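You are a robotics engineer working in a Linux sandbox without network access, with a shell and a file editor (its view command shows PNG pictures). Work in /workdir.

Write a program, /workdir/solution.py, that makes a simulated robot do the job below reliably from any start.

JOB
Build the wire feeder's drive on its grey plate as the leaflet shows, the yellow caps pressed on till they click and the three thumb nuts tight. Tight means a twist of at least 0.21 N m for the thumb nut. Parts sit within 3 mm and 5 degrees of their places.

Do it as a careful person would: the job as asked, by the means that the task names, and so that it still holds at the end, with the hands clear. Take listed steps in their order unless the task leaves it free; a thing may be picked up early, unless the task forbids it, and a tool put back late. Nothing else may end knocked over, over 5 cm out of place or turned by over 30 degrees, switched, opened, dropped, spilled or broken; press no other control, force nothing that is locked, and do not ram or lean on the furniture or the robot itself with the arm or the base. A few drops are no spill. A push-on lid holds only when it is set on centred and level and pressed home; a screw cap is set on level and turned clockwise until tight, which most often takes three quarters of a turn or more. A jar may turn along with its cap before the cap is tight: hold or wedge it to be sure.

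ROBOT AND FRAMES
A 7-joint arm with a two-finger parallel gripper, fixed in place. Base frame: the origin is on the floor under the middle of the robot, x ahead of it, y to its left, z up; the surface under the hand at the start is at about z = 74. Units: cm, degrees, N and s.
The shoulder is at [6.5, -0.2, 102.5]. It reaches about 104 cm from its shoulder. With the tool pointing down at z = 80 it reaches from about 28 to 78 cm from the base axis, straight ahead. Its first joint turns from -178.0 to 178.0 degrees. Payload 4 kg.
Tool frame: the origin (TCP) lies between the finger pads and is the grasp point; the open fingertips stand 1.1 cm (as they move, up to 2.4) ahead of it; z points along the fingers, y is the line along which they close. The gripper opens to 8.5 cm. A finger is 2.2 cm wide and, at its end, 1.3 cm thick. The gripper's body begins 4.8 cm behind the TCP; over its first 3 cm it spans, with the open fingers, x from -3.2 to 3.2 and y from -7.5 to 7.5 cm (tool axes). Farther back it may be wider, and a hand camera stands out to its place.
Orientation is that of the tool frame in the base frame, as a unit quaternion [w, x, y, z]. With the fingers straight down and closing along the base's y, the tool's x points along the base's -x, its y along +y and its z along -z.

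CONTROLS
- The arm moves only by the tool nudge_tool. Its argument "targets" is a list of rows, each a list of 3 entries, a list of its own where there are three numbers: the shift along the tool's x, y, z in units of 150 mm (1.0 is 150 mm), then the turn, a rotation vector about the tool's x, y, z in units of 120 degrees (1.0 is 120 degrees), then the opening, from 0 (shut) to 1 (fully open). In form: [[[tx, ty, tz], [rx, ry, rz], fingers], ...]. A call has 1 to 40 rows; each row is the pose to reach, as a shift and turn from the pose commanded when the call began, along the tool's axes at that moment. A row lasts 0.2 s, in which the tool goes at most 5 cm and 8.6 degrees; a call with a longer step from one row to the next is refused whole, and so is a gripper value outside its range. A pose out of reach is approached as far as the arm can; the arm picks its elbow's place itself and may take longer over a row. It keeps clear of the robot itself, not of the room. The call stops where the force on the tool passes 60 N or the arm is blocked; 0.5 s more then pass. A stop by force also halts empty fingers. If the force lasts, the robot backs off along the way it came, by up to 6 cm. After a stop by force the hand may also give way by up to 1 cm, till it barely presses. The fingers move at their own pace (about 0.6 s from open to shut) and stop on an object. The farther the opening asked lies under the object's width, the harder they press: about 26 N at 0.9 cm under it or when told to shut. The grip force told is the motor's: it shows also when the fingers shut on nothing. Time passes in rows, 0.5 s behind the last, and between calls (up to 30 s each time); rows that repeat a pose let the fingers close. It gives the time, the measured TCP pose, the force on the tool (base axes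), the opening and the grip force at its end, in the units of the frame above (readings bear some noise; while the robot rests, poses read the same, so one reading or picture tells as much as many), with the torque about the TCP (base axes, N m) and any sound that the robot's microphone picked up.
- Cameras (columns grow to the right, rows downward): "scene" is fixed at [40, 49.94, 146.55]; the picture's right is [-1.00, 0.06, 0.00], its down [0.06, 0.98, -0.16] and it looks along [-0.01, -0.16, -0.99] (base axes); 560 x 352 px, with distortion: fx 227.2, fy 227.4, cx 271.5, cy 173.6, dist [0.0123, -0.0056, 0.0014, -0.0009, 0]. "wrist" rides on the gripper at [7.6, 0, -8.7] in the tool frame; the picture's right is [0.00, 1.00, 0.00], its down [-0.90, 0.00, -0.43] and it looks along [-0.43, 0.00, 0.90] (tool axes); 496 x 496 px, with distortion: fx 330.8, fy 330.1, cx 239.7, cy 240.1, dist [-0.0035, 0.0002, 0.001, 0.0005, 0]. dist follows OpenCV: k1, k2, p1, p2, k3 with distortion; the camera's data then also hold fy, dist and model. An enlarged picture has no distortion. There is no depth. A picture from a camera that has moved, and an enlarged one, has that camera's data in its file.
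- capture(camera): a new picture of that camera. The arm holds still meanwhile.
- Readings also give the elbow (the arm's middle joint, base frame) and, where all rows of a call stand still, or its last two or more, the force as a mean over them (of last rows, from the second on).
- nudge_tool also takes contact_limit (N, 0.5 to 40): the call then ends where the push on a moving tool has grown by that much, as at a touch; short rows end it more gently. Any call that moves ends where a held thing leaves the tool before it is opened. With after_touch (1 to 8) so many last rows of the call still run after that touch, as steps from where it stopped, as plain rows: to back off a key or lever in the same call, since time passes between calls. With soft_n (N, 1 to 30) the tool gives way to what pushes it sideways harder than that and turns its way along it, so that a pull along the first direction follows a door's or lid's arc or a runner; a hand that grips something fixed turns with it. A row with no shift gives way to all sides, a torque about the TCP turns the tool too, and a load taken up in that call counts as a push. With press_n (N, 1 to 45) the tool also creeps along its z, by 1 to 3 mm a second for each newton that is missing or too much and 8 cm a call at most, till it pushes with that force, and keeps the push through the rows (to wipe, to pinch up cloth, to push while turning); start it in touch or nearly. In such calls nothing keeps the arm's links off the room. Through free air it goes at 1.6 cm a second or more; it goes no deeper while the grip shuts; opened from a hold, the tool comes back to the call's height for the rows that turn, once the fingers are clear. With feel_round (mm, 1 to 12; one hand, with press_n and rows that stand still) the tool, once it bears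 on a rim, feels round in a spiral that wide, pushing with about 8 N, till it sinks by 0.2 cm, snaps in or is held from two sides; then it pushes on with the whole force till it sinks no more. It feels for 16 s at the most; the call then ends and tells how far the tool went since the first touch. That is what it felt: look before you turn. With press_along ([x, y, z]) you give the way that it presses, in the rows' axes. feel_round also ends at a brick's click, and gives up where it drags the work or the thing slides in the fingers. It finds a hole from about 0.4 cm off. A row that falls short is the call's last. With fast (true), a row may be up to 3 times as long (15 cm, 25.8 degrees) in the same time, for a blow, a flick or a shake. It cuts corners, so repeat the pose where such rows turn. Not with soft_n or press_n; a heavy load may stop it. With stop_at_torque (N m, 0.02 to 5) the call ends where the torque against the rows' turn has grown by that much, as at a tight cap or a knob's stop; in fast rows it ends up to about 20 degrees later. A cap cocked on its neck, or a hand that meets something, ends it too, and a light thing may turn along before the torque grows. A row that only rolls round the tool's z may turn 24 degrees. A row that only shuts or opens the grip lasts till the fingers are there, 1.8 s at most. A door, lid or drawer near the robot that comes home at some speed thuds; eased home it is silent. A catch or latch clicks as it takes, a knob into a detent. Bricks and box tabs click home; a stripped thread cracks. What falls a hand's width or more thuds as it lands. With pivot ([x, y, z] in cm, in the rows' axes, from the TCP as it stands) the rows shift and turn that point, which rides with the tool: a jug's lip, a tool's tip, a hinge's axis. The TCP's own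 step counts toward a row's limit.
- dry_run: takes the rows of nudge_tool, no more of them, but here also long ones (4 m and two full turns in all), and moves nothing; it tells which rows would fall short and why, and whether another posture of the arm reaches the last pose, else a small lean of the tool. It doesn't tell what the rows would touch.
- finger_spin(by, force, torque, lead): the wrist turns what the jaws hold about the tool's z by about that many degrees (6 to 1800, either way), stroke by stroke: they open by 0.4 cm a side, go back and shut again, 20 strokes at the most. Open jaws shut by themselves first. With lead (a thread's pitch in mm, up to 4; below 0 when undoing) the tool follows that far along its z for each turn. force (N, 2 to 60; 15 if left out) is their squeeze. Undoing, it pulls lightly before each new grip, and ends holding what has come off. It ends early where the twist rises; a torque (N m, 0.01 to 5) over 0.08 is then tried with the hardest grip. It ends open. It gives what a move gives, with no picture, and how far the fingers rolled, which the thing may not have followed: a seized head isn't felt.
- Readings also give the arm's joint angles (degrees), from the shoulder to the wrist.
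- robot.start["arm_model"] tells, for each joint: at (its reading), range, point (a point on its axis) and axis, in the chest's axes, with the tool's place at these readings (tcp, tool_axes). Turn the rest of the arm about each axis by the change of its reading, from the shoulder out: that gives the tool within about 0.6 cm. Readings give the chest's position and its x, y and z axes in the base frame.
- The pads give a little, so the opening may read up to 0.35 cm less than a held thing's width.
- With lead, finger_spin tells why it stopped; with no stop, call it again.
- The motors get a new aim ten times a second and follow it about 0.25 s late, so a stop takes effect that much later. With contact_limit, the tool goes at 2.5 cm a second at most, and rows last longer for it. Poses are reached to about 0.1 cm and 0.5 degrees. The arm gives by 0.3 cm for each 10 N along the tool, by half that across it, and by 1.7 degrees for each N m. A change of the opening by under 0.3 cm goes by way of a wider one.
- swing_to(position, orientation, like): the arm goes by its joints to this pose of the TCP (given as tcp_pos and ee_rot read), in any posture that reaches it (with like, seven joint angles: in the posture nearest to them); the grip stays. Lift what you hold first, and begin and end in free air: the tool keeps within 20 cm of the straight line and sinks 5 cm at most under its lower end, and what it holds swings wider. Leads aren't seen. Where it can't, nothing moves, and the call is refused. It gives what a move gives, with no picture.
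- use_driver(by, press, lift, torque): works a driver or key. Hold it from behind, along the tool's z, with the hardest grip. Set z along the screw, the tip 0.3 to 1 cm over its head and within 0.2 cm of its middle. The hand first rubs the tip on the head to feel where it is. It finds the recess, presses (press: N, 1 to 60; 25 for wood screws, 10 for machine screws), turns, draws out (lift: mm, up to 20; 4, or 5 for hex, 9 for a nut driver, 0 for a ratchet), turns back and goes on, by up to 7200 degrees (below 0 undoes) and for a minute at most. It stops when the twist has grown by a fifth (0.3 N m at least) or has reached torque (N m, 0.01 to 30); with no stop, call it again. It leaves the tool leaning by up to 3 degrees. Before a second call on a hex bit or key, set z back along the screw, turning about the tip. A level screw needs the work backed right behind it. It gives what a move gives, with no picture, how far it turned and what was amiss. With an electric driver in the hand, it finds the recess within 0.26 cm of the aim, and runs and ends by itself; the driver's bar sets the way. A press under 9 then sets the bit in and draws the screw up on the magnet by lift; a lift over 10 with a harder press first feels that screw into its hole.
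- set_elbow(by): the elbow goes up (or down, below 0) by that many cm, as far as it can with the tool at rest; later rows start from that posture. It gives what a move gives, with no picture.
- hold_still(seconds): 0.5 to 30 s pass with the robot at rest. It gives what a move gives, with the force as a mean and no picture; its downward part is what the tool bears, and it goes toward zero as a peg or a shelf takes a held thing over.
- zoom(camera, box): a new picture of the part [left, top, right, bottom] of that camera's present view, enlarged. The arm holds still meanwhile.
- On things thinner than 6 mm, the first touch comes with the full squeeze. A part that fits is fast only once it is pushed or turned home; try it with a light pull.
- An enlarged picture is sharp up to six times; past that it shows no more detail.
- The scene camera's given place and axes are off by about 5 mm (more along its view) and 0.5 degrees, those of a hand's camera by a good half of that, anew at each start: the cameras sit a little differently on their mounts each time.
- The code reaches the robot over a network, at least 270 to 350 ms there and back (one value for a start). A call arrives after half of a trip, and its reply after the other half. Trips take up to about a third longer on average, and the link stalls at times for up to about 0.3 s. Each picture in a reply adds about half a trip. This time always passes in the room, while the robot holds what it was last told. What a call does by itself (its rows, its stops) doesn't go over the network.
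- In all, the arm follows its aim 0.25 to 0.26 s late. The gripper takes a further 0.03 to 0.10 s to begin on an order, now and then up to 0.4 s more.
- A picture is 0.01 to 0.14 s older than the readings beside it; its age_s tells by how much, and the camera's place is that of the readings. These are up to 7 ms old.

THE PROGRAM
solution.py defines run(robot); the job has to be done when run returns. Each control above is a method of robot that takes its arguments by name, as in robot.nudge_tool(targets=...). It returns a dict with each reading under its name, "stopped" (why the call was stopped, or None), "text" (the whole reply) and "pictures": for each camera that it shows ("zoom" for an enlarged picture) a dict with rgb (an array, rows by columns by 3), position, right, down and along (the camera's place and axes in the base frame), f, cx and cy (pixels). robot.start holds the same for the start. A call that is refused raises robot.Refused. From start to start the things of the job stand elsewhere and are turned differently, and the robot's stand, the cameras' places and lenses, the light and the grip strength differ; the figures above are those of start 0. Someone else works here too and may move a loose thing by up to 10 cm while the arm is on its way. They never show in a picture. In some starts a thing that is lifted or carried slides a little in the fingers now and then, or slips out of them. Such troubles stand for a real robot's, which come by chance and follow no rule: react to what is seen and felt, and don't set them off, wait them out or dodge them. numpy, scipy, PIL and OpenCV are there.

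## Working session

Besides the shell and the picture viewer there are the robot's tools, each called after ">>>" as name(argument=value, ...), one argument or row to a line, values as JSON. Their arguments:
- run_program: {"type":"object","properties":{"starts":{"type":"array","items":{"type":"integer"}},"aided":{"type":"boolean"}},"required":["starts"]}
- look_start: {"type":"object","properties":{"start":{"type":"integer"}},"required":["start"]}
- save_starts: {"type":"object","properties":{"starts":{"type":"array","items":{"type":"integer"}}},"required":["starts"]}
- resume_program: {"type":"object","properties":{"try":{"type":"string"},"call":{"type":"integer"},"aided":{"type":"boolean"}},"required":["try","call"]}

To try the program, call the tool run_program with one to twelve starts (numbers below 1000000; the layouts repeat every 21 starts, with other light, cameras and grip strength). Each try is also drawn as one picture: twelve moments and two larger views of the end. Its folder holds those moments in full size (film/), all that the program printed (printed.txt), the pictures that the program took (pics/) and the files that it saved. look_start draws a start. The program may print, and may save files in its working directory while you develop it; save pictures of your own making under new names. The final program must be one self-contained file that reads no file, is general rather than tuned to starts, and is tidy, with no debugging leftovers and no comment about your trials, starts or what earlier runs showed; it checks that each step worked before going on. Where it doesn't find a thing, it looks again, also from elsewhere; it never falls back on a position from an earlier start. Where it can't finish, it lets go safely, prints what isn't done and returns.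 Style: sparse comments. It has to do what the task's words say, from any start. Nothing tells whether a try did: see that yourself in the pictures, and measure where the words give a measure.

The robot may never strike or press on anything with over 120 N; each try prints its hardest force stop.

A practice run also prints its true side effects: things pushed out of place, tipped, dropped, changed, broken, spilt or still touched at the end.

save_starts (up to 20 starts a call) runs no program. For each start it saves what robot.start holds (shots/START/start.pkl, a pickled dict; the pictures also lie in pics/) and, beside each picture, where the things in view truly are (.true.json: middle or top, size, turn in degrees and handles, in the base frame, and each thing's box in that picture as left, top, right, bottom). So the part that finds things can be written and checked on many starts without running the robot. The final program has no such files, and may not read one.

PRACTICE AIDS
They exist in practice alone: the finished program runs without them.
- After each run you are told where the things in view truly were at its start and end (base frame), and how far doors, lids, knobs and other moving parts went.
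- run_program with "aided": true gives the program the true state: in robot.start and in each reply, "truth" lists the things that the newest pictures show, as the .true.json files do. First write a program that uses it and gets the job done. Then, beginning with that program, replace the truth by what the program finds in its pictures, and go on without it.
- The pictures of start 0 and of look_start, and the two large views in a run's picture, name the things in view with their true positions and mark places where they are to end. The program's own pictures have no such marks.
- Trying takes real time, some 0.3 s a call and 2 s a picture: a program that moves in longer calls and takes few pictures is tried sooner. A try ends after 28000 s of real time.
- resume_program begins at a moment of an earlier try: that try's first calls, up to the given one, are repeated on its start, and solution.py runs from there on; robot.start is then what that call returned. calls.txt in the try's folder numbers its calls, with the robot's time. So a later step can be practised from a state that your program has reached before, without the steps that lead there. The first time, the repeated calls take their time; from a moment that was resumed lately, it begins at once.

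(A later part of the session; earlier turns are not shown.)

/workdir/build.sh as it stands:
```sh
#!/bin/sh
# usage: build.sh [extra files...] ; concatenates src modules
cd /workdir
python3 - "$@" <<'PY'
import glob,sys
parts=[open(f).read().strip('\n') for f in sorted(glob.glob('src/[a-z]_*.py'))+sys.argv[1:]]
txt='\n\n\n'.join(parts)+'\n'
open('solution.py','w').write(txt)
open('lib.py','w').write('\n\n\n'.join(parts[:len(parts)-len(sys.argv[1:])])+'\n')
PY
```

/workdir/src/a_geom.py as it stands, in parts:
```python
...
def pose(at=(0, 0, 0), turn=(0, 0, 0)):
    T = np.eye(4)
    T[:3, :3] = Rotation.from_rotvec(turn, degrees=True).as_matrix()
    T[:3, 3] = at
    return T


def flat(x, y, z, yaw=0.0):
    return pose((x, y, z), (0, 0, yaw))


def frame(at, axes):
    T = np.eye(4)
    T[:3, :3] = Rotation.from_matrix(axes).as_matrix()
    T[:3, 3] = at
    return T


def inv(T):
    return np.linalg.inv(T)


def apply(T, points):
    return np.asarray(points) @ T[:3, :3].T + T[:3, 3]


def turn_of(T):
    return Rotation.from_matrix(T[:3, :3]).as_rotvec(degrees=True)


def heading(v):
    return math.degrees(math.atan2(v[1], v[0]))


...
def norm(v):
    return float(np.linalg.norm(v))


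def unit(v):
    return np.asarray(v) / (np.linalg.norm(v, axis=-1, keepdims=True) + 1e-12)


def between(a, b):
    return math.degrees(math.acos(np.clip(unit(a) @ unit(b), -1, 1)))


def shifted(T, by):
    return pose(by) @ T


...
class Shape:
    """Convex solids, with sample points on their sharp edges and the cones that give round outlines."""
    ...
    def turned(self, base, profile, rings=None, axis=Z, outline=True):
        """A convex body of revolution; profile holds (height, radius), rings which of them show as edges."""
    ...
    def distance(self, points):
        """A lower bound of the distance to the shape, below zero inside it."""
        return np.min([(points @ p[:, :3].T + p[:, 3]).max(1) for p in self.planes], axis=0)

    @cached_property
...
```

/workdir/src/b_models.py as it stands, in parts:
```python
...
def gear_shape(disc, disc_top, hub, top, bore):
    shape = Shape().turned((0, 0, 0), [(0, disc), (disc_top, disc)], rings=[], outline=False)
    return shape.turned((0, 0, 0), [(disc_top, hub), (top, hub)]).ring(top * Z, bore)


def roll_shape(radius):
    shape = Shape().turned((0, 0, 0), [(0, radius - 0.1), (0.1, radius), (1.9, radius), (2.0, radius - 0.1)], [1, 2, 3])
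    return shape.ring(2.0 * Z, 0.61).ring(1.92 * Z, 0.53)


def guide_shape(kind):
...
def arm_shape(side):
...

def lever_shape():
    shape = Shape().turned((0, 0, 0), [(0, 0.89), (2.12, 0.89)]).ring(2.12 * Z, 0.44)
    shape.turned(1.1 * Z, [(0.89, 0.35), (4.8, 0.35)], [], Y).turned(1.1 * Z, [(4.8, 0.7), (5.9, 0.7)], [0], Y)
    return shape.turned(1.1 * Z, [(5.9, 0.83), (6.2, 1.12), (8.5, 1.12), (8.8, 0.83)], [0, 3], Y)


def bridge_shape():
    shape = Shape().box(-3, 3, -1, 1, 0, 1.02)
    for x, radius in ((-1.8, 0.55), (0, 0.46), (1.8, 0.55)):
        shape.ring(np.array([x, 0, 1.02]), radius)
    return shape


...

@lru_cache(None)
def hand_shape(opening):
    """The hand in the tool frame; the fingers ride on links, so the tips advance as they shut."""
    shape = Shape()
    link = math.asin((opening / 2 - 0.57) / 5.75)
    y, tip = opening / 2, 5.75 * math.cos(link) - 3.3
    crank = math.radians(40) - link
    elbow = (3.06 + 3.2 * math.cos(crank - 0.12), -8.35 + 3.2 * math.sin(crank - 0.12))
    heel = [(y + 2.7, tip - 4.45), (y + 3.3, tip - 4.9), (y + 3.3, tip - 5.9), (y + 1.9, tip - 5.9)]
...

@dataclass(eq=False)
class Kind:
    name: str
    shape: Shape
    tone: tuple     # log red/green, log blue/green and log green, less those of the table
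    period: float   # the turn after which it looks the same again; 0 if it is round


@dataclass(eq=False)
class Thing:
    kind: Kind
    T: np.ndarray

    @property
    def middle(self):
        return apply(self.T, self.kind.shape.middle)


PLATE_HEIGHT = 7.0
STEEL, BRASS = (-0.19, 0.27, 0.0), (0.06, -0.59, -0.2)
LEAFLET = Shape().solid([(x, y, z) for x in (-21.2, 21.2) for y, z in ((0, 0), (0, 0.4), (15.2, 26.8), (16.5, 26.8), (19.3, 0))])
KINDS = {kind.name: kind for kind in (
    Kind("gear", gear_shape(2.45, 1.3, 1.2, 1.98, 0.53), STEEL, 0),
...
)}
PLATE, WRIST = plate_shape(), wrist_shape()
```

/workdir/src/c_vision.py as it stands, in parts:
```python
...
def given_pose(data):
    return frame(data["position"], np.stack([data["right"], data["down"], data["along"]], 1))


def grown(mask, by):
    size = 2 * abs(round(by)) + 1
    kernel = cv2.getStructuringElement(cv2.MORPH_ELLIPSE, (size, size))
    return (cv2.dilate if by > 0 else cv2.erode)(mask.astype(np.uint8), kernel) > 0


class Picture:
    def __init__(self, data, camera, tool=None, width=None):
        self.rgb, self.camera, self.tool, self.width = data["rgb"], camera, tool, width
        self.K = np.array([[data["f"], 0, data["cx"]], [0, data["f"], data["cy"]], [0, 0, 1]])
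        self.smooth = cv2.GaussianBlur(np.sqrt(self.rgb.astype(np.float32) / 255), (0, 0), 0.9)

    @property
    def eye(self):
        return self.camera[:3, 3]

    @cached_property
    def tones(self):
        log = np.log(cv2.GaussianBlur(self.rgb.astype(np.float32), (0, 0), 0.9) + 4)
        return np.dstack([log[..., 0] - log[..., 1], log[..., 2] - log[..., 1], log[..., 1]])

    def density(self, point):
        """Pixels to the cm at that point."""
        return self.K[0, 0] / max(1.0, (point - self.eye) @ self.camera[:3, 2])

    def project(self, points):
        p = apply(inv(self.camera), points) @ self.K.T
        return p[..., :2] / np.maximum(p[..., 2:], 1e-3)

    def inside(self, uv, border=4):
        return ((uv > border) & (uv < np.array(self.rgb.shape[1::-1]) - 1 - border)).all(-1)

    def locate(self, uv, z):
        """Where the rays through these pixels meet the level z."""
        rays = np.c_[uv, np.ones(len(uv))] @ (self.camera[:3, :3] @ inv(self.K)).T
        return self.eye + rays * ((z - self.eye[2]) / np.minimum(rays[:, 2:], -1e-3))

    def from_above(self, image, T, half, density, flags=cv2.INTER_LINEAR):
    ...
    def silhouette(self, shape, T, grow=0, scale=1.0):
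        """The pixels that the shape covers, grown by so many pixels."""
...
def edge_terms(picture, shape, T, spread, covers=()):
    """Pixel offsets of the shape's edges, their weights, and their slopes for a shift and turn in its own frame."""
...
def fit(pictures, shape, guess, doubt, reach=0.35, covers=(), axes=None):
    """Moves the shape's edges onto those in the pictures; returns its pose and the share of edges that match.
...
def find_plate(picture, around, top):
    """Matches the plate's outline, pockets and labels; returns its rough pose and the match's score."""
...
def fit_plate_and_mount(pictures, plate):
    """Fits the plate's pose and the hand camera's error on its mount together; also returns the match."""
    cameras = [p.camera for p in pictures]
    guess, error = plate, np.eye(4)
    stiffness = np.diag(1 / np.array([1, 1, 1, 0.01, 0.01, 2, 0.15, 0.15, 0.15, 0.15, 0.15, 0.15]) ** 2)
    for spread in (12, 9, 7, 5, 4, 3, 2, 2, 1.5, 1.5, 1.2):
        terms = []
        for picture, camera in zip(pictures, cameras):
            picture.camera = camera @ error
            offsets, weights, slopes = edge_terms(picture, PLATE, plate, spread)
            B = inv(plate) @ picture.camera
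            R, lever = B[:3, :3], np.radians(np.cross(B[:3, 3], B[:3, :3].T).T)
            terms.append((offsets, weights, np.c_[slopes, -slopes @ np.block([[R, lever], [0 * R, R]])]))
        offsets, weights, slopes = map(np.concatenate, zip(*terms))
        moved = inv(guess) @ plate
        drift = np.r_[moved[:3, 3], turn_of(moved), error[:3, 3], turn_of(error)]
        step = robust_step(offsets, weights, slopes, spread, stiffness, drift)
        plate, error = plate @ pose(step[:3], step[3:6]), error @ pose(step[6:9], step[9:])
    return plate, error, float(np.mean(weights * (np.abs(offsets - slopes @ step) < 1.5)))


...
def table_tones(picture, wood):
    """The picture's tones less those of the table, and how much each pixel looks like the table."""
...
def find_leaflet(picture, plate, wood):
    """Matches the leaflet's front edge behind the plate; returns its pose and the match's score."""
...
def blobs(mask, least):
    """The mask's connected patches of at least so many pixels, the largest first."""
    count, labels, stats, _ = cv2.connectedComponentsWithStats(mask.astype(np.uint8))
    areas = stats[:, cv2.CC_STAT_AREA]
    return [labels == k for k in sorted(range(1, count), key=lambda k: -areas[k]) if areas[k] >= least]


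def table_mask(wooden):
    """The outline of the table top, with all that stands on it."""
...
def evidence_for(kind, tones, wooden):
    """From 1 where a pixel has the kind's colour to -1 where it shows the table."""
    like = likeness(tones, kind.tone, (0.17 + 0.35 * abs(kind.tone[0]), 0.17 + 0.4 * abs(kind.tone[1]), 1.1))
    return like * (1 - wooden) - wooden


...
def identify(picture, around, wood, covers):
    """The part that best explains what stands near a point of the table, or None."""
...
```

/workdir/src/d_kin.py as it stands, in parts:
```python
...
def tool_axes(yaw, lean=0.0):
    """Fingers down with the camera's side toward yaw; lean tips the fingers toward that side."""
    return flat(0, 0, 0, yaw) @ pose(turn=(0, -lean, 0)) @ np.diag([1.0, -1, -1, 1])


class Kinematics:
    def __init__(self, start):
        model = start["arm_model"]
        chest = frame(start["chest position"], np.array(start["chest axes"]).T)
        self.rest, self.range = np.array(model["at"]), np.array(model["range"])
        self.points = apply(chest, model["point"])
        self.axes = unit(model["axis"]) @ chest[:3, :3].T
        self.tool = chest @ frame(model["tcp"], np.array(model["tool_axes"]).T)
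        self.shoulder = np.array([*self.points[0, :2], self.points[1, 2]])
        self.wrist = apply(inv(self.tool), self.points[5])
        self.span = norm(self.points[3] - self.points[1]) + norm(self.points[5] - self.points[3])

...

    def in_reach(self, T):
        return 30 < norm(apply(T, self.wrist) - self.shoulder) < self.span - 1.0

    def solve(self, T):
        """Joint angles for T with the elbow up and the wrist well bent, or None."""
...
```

```bash
cd /workdir && python3 - <<'E'
s=open('src/a_geom.py').read()
s=s.replace('''        """A lower bound of the distance to the shape, below zero inside it."""
        return np.min([(points @ p[:, :3].T + p[:, 3]).max(1) for p in self.planes], axis=0)
''','''        """A lower bound of the points' least distance to the shape, below zero inside it; at most 3."""
        low, high = self.corners.min(0) - 3, self.corners.max(0) + 3
        points = points[((points > low) & (points < high)).all(1)]
        return min((points @ p[:, :3].T + p[:, 3]).max(1).min(initial=3.0) for p in self.planes)
''')
s=s.replace('''    @cached_property
    def middle(self):''','''    @cached_property
    def skin(self):
        """Points all over the surface, closer together on small solids."""
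        found = []
        for solid in self.solids:
            spacing = max(0.3, np.ptp(solid, axis=0).max() / 14)
            a, b = (m.ravel() / 16 for m in np.indices((17, 17)))
            weights = np.c_[a, b, 1 - a - b][a + b <= 1]
            points = np.vstack([solid, *(weights @ solid[ConvexHull(solid).simplices])])
            found.append(points[np.unique(np.round(points / spacing), axis=0, return_index=True)[1]])
        return np.vstack(found)

    @cached_property
    def middle(self):''')
open('src/a_geom.py','w').write(s)

s=open('src/b_models.py').read()
s=s.replace('''@lru_cache(None)
def hand_shape(opening):
    """The hand in the tool frame; the fingers ride on links, so the tips advance as they shut."""
    shape = Shape()
    link = math.asin((opening / 2 - 0.57) / 5.75)
    y, tip = opening / 2, 5.75 * math.cos(link) - 3.3
    crank = math.radians(40) - link
''','''def finger_tip(opening):
    """How far the tips stand ahead of the TCP; the fingers ride on links, so they advance as they shut."""
    return math.sqrt(5.75 ** 2 - (opening / 2 - 0.57) ** 2) - 3.3


@lru_cache(None)
def hand_shape(opening):
    shape = Shape()
    y, tip = opening / 2, finger_tip(opening)
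    crank = math.radians(40) - math.asin((y - 0.57) / 5.75)
''')
a=s.index('@dataclass(eq=False)\nclass Kind'); b=s.index('@dataclass(eq=False)\nclass Thing')
s=s[:a]+'''@dataclass(eq=False)
class Grip:
    width: float
    low: float              # the height of the finger tips on the part
    top: float              # the height of what they hold
    across: tuple = None    # the headings along which they may close; any if none
    at: tuple = (0, 0)


@dataclass(eq=False)
class Kind:
    name: str
    shape: Shape
    tone: tuple     # log red/green, log blue/green and log green, less those of the table
    period: float   # the turn after which it looks the same again; 0 if it is round
    grips: list     # the first is the one to fit it with, the others only serve to fetch it


'''+s[b:]
a=s.index('KINDS = {'); b=s.index('PLATE, WRIST')
s=s[:a]+'''GUIDE_GRIPS = [Grip(1.6, 2.5, 4.0, (90,)), Grip(1.6, 1.8, 4.0, (90, 75, 105))]
KINDS = {kind.name: kind for kind in (
    Kind("gear", gear_shape(2.45, 1.3, 1.2, 1.98, 0.53), STEEL, 0, [Grip(4.8, 0.3, 1.3), Grip(2.4, 1.4, 2.0)]),
    Kind("pinion", gear_shape(1.83, 1.25, 1.0, 2.48, 0.43), BRASS, 0, [Grip(2.0, 1.45, 2.5), Grip(3.6, 0.25, 1.25)]),
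    Kind("inlet guide", guide_shape("inlet"), (-0.13, 0.2, 0.4), 360, GUIDE_GRIPS),
    Kind("centre guide", guide_shape("centre"), (-0.83, -0.16, -0.3), 180, GUIDE_GRIPS),
    Kind("outlet guide", guide_shape("outlet"), BRASS, 360, GUIDE_GRIPS),
    Kind("drive roll", roll_shape(2.0), (-0.05, -0.41, 0.0), 0, [Grip(4.0, 0.6, 2.0)]),
    Kind("red arm", arm_shape(-1), (0.82, 0.19, -0.7), 360, arm_grips(-1)),
    Kind("blue arm", arm_shape(1), (-0.49, 0.8, -0.4), 360, arm_grips(1)),
    Kind("bridge", bridge_shape(), STEEL, 180, [Grip(2.0, 0.2, 1.0, (90,)), Grip(6.0, 0.2, 1.0, (0,))]),
    Kind("pressure roll", roll_shape(1.8), (-0.23, 0.36, -1.2), 0, [Grip(3.6, 0.9, 2.0)]),
    Kind("cap", cap_shape(), (0.05, -0.95, 0.2), 0, [Grip(1.9, 0.35, 1.4)]),
    Kind("lever", lever_shape(), (-0.19, 0.28, -0.45), 360,
         [Grip(1.8, 0.9, 2.1, (-25, -12, 0, 12, 25)), Grip(2.2, 0.3, 2.0, (0,), (0, 7.0)), Grip(0.7, 0.4, 1.5, (0,), (0, 3.0))]),
    Kind("nut", nut_shape(), (-0.2, 0.31, -0.9), 0, [Grip(3.0, 0.7, 2.0)]),
)}
'''+s[b:]
s=s.replace('''def lever_shape():''','''def arm_grips(side):
    return [Grip(2.0, 0.35, 1.8, (90,), (side * 4.8, 0)), Grip(2.2, 0.35, 1.8, (0,), (side * 2.2, -2.7)),
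            Grip(2.0, 0.35, 1.8, (90,), (side * -0.3, 0))]


def cap_shape():
    return Shape(0.15).turned((0, 0, 0), [(0, 0.95), (1.35, 0.95), (1.62, 0.72)], [0, 1])


def nut_shape():
    return Shape(0.15).turned((0, 0, 0), [(0.3, 1.47), (1.95, 1.47), (2.13, 1.31)], [2])


def lever_shape():''')
s+='''
STEPS = [(KINDS[name], flat(*at)) for name, *at in (
    ("gear", -4, -2.05, 0), ("gear", 4, -2.05, 0), ("pinion", 0, -3.55, 0),
    ("inlet guide", -8.3, 0, 0), ("centre guide", 0, 0, 0), ("outlet guide", 8.3, 0, 0),
    ("drive roll", -4, -2.05, 2), ("drive roll", 4, -2.05, 2),
    ("red arm", -1.8, 6.2, 0), ("blue arm", 1.8, 6.2, 0), ("bridge", 0, 6.2, 1.8),
    ("pressure roll", -4, 1.9, 2), ("pressure roll", 4, 1.9, 2), ("cap", -4, 1.9, 4), ("cap", 4, 1.9, 4),
    ("lever", -8.8, 2.8, 0), ("lever", 8.8, 2.8, 0),
    ("nut", -4, -2.05, 4), ("nut", 4, -2.05, 4), ("nut", 0, 6.2, 2.8),
)]
'''
open('src/b_models.py','w').write(s)

s=open('src/c_vision.py').read()
s=s.replace('''    def __init__(self, data, camera, tool=None, width=None):
        self.rgb, self.camera, self.tool, self.width = data["rgb"], camera, tool, width
''','''    def __init__(self, data, camera, tool=None, opening=None):
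        self.rgb, self.camera, self.tool, self.opening = data["rgb"], camera, tool, opening
''')
s=s.replace('''    @cached_property
    def tones(self):''','''    @property
    def hand(self):
        return hand_shape(round(self.opening, 1)), self.tool

    @cached_property
    def tones(self):''')
s=s.replace("edge_terms(picture, PLATE, plate, spread)\n","edge_terms(picture, PLATE, plate, spread, [picture.hand])\n")
s=s.replace("for spread in (12, 9, 7, 5, 4, 3, 2, 2, 1.5, 1.5, 1.2):","for spread in np.geomspace(9, 1.2, 14):")
open('src/c_vision.py','w').write(s)

s=open('src/d_kin.py').read()
s=s.replace('''    def in_reach(self, T):
        return 30 < norm(apply(T, self.wrist) - self.shoulder) < self.span - 1.0
''','''    def to_polar(self, T):
        """Bearing, radius, height, tilt (two numbers) and twist, all as seen from the shoulder."""
        bearing = self.bearing(T[:3, 3])
        R = inv(flat(0, 0, 0, bearing)) @ T
        tilt = unit(np.cross(-Z, R[:3, 2])) * between(-Z, R[:3, 2])
        twist = heading((inv(pose(turn=tilt)) @ R)[:3, 0])
        return np.array([bearing, norm((T[:3, 3] - self.shoulder)[:2]), T[2, 3], *tilt[:2], twist])

    def from_polar(self, polar):
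        bearing, radius, z, *tilt, twist = polar
        return flat(*self.shoulder[:2], z, bearing) @ pose((radius, 0, 0), (*tilt, 0)) @ tool_axes(twist)

    def stretch(self, T):
        return norm(apply(T, self.wrist) - self.shoulder)

    def in_reach(self, T):
        return 27 < self.stretch(T) < self.span - 1.0

    def pulled_in(self, T):
        """The pose, moved toward the shoulder as far as it takes to reach it."""
        while self.stretch(T) > self.span - 1.0 and norm((T[:3, 3] - self.shoulder)[:2]) > 25:
            T = shifted(T, 0.5 * unit((self.shoulder - T[:3, 3]) * (1, 1, 0)))
        return T
''')
s=s.replace('''        self.points = apply(chest''','''        self.points = apply(chest''')
open('src/d_kin.py','w').write(s)
E
cat > src/e_arm.py <<'E'
# ---------------------------------------------------------------- the arm

MOUNT = frame((7.63, 0, -8.66), np.array([[0, 1, 0], [-0.9027, 0, -0.4303], [-0.4303, 0, 0.9027]]).T)
FULL_OPENING = 8.5


class Setback(Exception):
    """A step didn't work out; it may be tried again."""


def view_from(target, distance, yaw, lean):
    """The tool's pose at which the hand camera looks at target from that distance."""
    camera = tool_axes(yaw, lean) @ pose(turn=turn_of(MOUNT))
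    return shifted(camera, target - distance * camera[:3, 2]) @ inv(MOUNT)


class Arm:
    def __init__(self, robot):
        self.robot, self.kin = robot, Kinematics(robot.start)
        self.lens = robot.start["pictures"]["wrist"]
        self.read(robot.start)
        self.aim, self.opening = self.tool, FULL_OPENING
        self.offsets, self.bias, self.mount_error = [], np.zeros(6), np.eye(4)

    def read(self, reply):
        w, x, y, z = reply["ee_rot"]
        self.tool = frame(reply["tcp_pos"], Rotation.from_quat([x, y, z, w]).as_matrix())
        self.joints, self.width = np.array(reply["joint angles"]), reply["width"]
        return reply

    def settle(self, reply, goal):
        self.read(reply)
        arrived = not reply["stopped"] and norm((self.tool - goal)[:3, 3]) < 0.6
        self.aim = goal if arrived and norm(turn_of(inv(goal) @ self.tool)) < 2 else self.tool
        return reply

    def row(self, T):
        step = inv(self.aim) @ T
        return [(step[:3, 3] / 15).tolist(), (turn_of(step) / 120).tolist(), min(1.0, self.opening / FULL_OPENING)]

    def move(self, *goals, opening=None, pace=4.0, rest=0, **options):
        """Straight lines through the goals; pace is the length of a row in cm."""
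        if opening is not None:
            self.opening = opening
        path = [self.aim]
        for goal in goals:
            at = path[-1]
            step = inv(at) @ goal
            n = max(1, math.ceil(norm(step[:3, 3]) / pace), math.ceil(norm(turn_of(step)) / 8.2))
            path += [at @ pose(step[:3, 3] * k / n, turn_of(step) * k / n) for k in range(1, n + 1)]
        path = path[1:] + path[-1:] * rest
        for k in range(0, len(path), 40):
            piece = path[k:k + 40]
            reply = self.settle(self.robot.nudge_tool(targets=[self.row(T) for T in piece], **options), piece[-1])
            if self.aim is not piece[-1]:
                break
        return reply

    def grip(self, opening):
        return self.move(self.aim, opening=max(0.0, opening), rest=1)

    def restore_posture(self):
        """Brings the elbow back up over the line to the hand, where the moves have let it wander."""
        joints = self.kin.solve(self.aim)
        if joints is not None and np.abs(joints - self.joints).max() > 30:
            x, y, z, w = Rotation.from_matrix(self.aim[:3, :3]).as_quat().tolist()
            try:
                self.settle(self.robot.swing_to(position=self.aim[:3, 3].tolist(), orientation=[w, x, y, z],
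                                                like=joints.tolist()), self.aim)
            except self.robot.Refused:
                pass

    def look(self, points=None):
        """An enlarged picture of the points, or of the whole view. Its camera data also refine the tool's pose."""
        size = self.lens["rgb"].shape[0]
        low, side = np.zeros(2), size
        if points is not None:
            p = apply(inv(self.tool @ MOUNT @ self.mount_error), points)
            uv = p[:, :2] / np.maximum(p[:, 2:], 1) * self.lens["f"] + (self.lens["cx"], self.lens["cy"])
            uv = uv.clip(0, size)
            side = float(np.clip(np.ptp(uv, axis=0).max(), size / 6, size))
            low = ((uv.min(0) + uv.max(0) - side) / 2).clip(0, size - side)
        data = self.robot.zoom(camera="wrist", box=[*low.tolist(), *(low + side).tolist()])["pictures"]["zoom"]
        given, read = given_pose(data), self.tool @ MOUNT
        self.offsets.append(np.r_[(given - read)[:3, 3], turn_of(given @ inv(read))])
        picture = Picture(data, given, opening=self.width)
        self.correct(picture, given)
        return picture

    def correct(self, picture, given):
        camera = frame(given[:3, 3] - self.bias[:3], inv(pose(turn=self.bias[3:]))[:3, :3] @ given[:3, :3])
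        picture.camera, picture.tool = camera @ self.mount_error, camera @ inv(MOUNT)

    def calibrate(self, pictures, plate):
        """Finds the camera data's offset from the readings, then the mount's error; returns the plate and match."""
        self.bias = np.mean(self.offsets, axis=0)
        for picture in pictures:
            self.correct(picture, picture.camera)
        plate, self.mount_error, match = fit_plate_and_mount(pictures, plate)
        return plate, match
E
cat > src/f_cell.py <<'E'
# ---------------------------------------------------------------- what is where

def cube(centre, half):
    return np.asarray(centre) + half * (2 * np.indices((2, 2, 2)).reshape(3, -1).T - 1)


class Cell:
    """The plate, the leaflet and the parts, and ways for the hand between them."""

    def __init__(self, arm):
        self.arm, self.kin = arm, arm.kin
        self.plate = self.leaflet = self.wood = None
        self.loose, self.fitted = [], []
        self.held = None    # its pose is in the tool frame

    @property
    def table(self):
        return self.plate[2, 3] - PLATE_HEIGHT

    def on_table(self, x, y):
        return apply(self.plate, (x, y, -PLATE_HEIGHT))

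    def fixtures(self):
        found = [(PLATE, self.plate), (LEAFLET, self.leaflet)] + [(t.kind.shape, t.T) for t in self.fitted]
        return [(shape, T) for shape, T in found if T is not None]

    def obstacles(self, without=None):
        return self.fixtures() + [(t.kind.shape, t.T) for t in self.loose if t is not without]

    def covers(self, picture):
        held = [(self.held.kind.shape, picture.tool @ self.held.T)] if self.held else []
        return [picture.hand] + held + self.fixtures()

    @staticmethod
    def gap(shape, T, obstacles):
        """The least distance between a shape and the obstacles; at most 3."""
        least, middle = 3.0, apply(T, shape.middle)
        for other, place in obstacles:
            if norm(apply(place, other.middle) - middle) < shape.radius + other.radius + least:
                least = min(least, other.distance(apply(inv(place) @ T, shape.skin)))
        return least

    def clearance(self, tool, opening, obstacles, load=None):
        """The room left around the hand and what it carries; the wrist is held to a wider margin."""
        gaps = [self.gap(hand_shape(round(opening, 1)), tool, obstacles), self.gap(WRIST, tool, obstacles) - 0.5]
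        return min(gaps + ([self.gap(load.kind.shape, tool @ load.T, obstacles)] if load else []))

    def route(self, goal):
        """Up, round the shoulder and down again, as low as clears everything."""
        ends = [self.kin.to_polar(T) for T in (self.arm.aim, goal)]
        change = np.abs(ends[1] - ends[0])
        count = math.ceil(max(change[0] / 3, change[1] / 3.5, (change[3:].sum() + change[0]) / 7.5, 1))
        obstacles = self.obstacles()
        floor = min(ends[0][2], ends[1][2])
        for height, inward in ((h, i) for h in (0, 4, 8, 13, 18, 24, 32) for i in (0, 8, 16)):
            path = []
            for share in np.linspace(0, 1, count + 1):
                polar = ends[0] + (ends[1] - ends[0]) * share
                polar[1] -= inward * math.sin(math.pi * share)
                polar[2] = max(polar[2], floor + height)
                path.append(self.kin.pulled_in(self.kin.from_polar(polar)))
            if all(self.kin.in_reach(T) and self.clearance(T, self.arm.opening, obstacles, self.held) > 1.8 for T in path):
                return path + [goal]
        raise Setback("no clear way for the hand")

    def travel(self, goal):
        self.arm.move(*self.route(goal))
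        if self.arm.aim is not goal and norm((self.arm.aim - goal)[:3, 3]) > 0.1:
            raise Setback("the arm didn't get there")

    def viewpoint(self, point, distance=44):
        """A reachable pose that shows the point in the upper half of the picture, as steeply as can be."""
        for lean in range(15, 65, 5):
            T = view_from(point, distance, self.kin.bearing(point), lean) @ pose((-4, 0, 0))
            if self.kin.solve(T) is not None and (self.plate is None or self.clearance(T, FULL_OPENING, self.fixtures()) > 2):
                return T
        return None

    def locate_plate(self, scene):
        """Finds the plate, first where the scene camera shows it, else by looking round with the hand's."""
        height = self.arm.robot.start["table"] if "table" in self.arm.robot.start else 74
        top = height + PLATE_HEIGHT
        guess, _ = find_plate(scene, scene.locate([scene.K[:2, 2]], top)[0], top)
        around = [apply(flat(*self.kin.shoulder[:2], top, bearing), (45, 0, 0)) for bearing in (0, 35, 70, -35)]
        for point in [apply(guess, (0, 2, 0))] + around:
            T = view_from(point, 46, self.kin.bearing(point), 27)
            if self.kin.solve(T) is None:
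                continue
            self.travel(T)
            picture = self.arm.look()
            plate, score = find_plate(picture, point, top)
            plate, match = fit([picture], PLATE, plate, (1, 1, 0.5, 0.01, 0.01, 3), 0.5, [picture.hand])
            if score > 0.5 and match > 0.6:
                self.plate = plate
                return picture
        raise Setback("the plate wasn't found")

    def set_up(self, scene):
        overview = self.locate_plate(scene)
        uv = overview.project([self.on_table(x, y) for x in range(-36, 37, 2) for y in range(-12, 22, 2) if abs(x) > 15])
        u, v = uv[overview.inside(uv)].astype(int).T
        self.wood = np.median(overview.tones[v, u, :2][~overview.silhouette(*overview.hand)[v, u]], axis=0)
        leaflet, score = find_leaflet(overview, self.plate, self.wood)
        self.leaflet = leaflet if score > 0.4 else None
        pictures, ahead = [overview], heading(self.plate[:3, 1])
        corners = apply(self.plate, [(x, y, 0) for x in (-11.5, 11.5) for y in (-6.5, 8)])
        for x, yaw, lean in ((0, 0, 45), (-9, 0, 0), (0, 80, 0), (9, 0, 0), (0, -80, 0)):
            T = view_from(apply(self.plate, (x, 1, 0)), 25, ahead + yaw, lean)
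            if self.kin.solve(T) is not None:
                self.travel(T)
                pictures.append(self.arm.look(corners))
        self.plate, match = self.arm.calibrate(pictures, self.plate)
        if match < 0.65:
            raise Setback("the plate's pose isn't certain")

    def scan(self):
        """Takes a picture, forgets the parts that have left their places and adds the new ones."""
        picture = self.arm.look()
        tones, wooden = table_tones(picture, self.wood)
        covered = np.any([picture.silhouette(shape, T, 4) for shape, T in self.covers(picture)], axis=0)
        free = table_mask(wooden) & ~covered
        for thing in list(self.loose):
            shown = picture.silhouette(thing.kind.shape, thing.T)
            if picture.inside(picture.project(thing.middle), 10) and (shown & ~covered).sum() > 0.5 * shown.sum():
                if evidence_for(thing.kind, tones, wooden)[shown & ~covered].mean() < 0.1:
                    self.loose.remove(thing)
        cut = grown(picture.silhouette(*picture.hand), 7) | ~np.pad(np.ones(np.array(free.shape) - 6, bool), 3)
        pixels = picture.K[0, 0] / (picture.eye[2] - self.table)
        strange = grown(grown(wooden < 0.25, -1), 1) & free
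        for thing in self.loose:
            strange &= ~picture.silhouette(thing.kind.shape, thing.T, 0.5 * pixels)
        for blob in blobs(strange, 1.0 * pixels ** 2):
            depth = cv2.distanceTransform(np.uint8(blob & strange), cv2.DIST_L2, 3)
            if (blob & cut).any() or depth.max() < 0.3 * pixels or blob.sum() > 120 * pixels ** 2:
                continue
            point = picture.locate([cv2.minMaxLoc(depth)[3]], self.table + 1)[0] - Z
            close = self.arm.look(point + (cube((0, 0, 1), 1) * (7.5, 7.5, 1)) @ tool_axes(heading(picture.tool[:3, 0]))[:3, :3].T * (1, 1, -1))
            thing = identify(close, point, self.wood, self.covers(close))
            if thing:
                self.loose = [t for t in self.loose if self.gap(thing.kind.shape, thing.T, [(t.kind.shape, t.T)]) > -0.2]
                self.loose.append(thing)
                strange &= ~picture.silhouette(thing.kind.shape, thing.T, 0.5 * pixels)
        return picture

    def search(self, wanted, near=None):
        """Looks over the table, starting near a point if given, until wanted() holds."""
        spots = [(-36, 14), (-36, -6), (0, -10), (0, 17), (36, -6), (36, 14), (20, 24), (-20, 24), (-48, 28), (48, 28),
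                 (18, 2), (-18, 2), (-52, 0), (52, 0)]
        points = [self.on_table(*spot) for spot in spots]
        if near is not None:
            points = [near] + sorted(points, key=lambda point: norm(point - near))
        for point in points:
            if wanted():
                break
            view = self.viewpoint(point)
            if view is not None:
                self.travel(view)
                self.arm.restore_posture()
                self.scan()
        return wanted()
E
cat > tmp/dbg.py <<'E'
import pickle, time, os
np.set_printoptions(precision=3, suppress=True, linewidth=200)
LOG = []
class Spy:
    def __init__(s, r): s.r = r; s.start = r.start; s.Refused = r.Refused; s.n = 0; s.truth = []; s.t = 0
    def __getattr__(s, n):
        def f(**k):
            r = getattr(s.r, n)(**k); s.n += 1; s.t = r.get('time', s.t)
            if r.get('truth'): s.truth = r['truth']
            if n != 'zoom':
                o = {a: (np.round(b, 2).tolist() if a != 'targets' else len(b)) for a, b in k.items()}
                print(f'   [{s.n} {s.t}] {n}', o, 'tcp', r['tcp_pos'], 'F', r['ft_force'], 'w', r['width'], 'q', np.round(r['joint angles']).astype(int).tolist(), 'STOP ' + str(r['stopped']) if r['stopped'] else '', {a: b for a, b in r.items() if a not in ('stopped', 'time', 'tcp_pos', 'ee_rot', 'ft_force', 'width', 'finger_force', 'joint angles', 'elbow', 'chest position', 'chest axes', 'pictures', 'text', 'truth', 'moment')} or '')
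                extra = [l for l in r['text'].split('\n') if l.split(':')[0] not in ('time', 'tcp_pos', 'ee_rot', 'ft_force', 'width', 'finger_force', 'joint angles', 'elbow', 'chest position', 'chest axes', 'moment', '')]
                if extra: print('      text:', extra)
            return r
        return f
_look = Arm.look
def look(self, points=None):
    p = _look(self, points)
    LOG.append(dict(n=self.robot.n, png=cv2.imencode('.png', p.rgb)[1], K=p.K, camera=p.camera, tool=p.tool, opening=p.opening, aim=self.aim, truth=self.robot.truth))
    p.log = LOG[-1]
    return p
Arm.look = look
E
cat > tmp/exp.py <<'E'
def run(robot):
    robot = Spy(robot)
    a = Arm(robot); c = Cell(a)
    sc = robot.start['pictures']['scene']
    try:
        c.set_up(Picture(sc, given_pose(sc)))
        print('plate', c.plate[:3, 3], turn_of(c.plate), a.mount_error[:3, 3], turn_of(a.mount_error), 'leaflet', None if c.leaflet is None else (inv(c.plate) @ c.leaflet)[:3, 3])
        ok = c.search(lambda: all(sum(t.kind is k for t in c.loose) >= sum(k is kk for kk, _ in STEPS) for k in KINDS.values()))
    finally:
        pickle.dump(dict(log=LOG, plate=c.plate, leaflet=c.leaflet, wood=c.wood, loose=[(t.kind.name, t.T) for t in c.loose], start={k: v for k, v in robot.start.items() if k != 'pictures'}), open('log.pkl', 'wb'))
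    print('RESULT', ok, len(c.loose), len(LOG), robot.t, 'plate', turn_of(c.plate)[2].round(2), c.plate[2, 3].round(2))
E
./build.sh tmp/dbg.py tmp/exp.py; python3 -c "import lib,time; t=time.time(); print(len(lib.hand_shape(2.0).skin),len(lib.WRIST.skin),time.time()-t,[lib.finger_tip(w) for w in (0,2,5.1,8.5)])"
```

```text
3846 1678 0.045063018798828125 [2.4216780755299405, 2.4338991968816472, 2.0983423381627073, 1.1181557238286661]
```

```bash
cd /workdir && python3 - <<'E'
s=open('src/f_cell.py').read()
s=s.replace('''        height = self.arm.robot.start["table"] if "table" in self.arm.robot.start else 74
        top = height + PLATE_HEIGHT
''','''        top = TABLE_HEIGHT + PLATE_HEIGHT
''')
s=s.replace('''            close = self.arm.look(point + (cube((0, 0, 1), 1) * (7.5, 7.5, 1)) @ tool_axes(heading(picture.tool[:3, 0]))[:3, :3].T * (1, 1, -1))
''','''            close = self.arm.look(circle(point + Z, 8))
''')
s=s.replace('''def cube(centre, half):
    return np.asarray(centre) + half * (2 * np.indices((2, 2, 2)).reshape(3, -1).T - 1)


''','')
open('src/f_cell.py','w').write(s)
s=open('src/a_geom.py').read()
s+='''

def circle(centre, radius):
    return np.array([apply(flat(*centre, yaw), (radius, 0, 0)) for yaw in range(0, 360, 30)])
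'''
open('src/a_geom.py','w').write(s)
s=open('src/b_models.py').read()
s=s.replace("PLATE_HEIGHT = 7.0\n","TABLE_HEIGHT, PLATE_HEIGHT = 74.0, 7.0\n")
open('src/b_models.py','w').write(s)
E
./build.sh tmp/dbg.py tmp/exp.py
```

```text
(no output)
```

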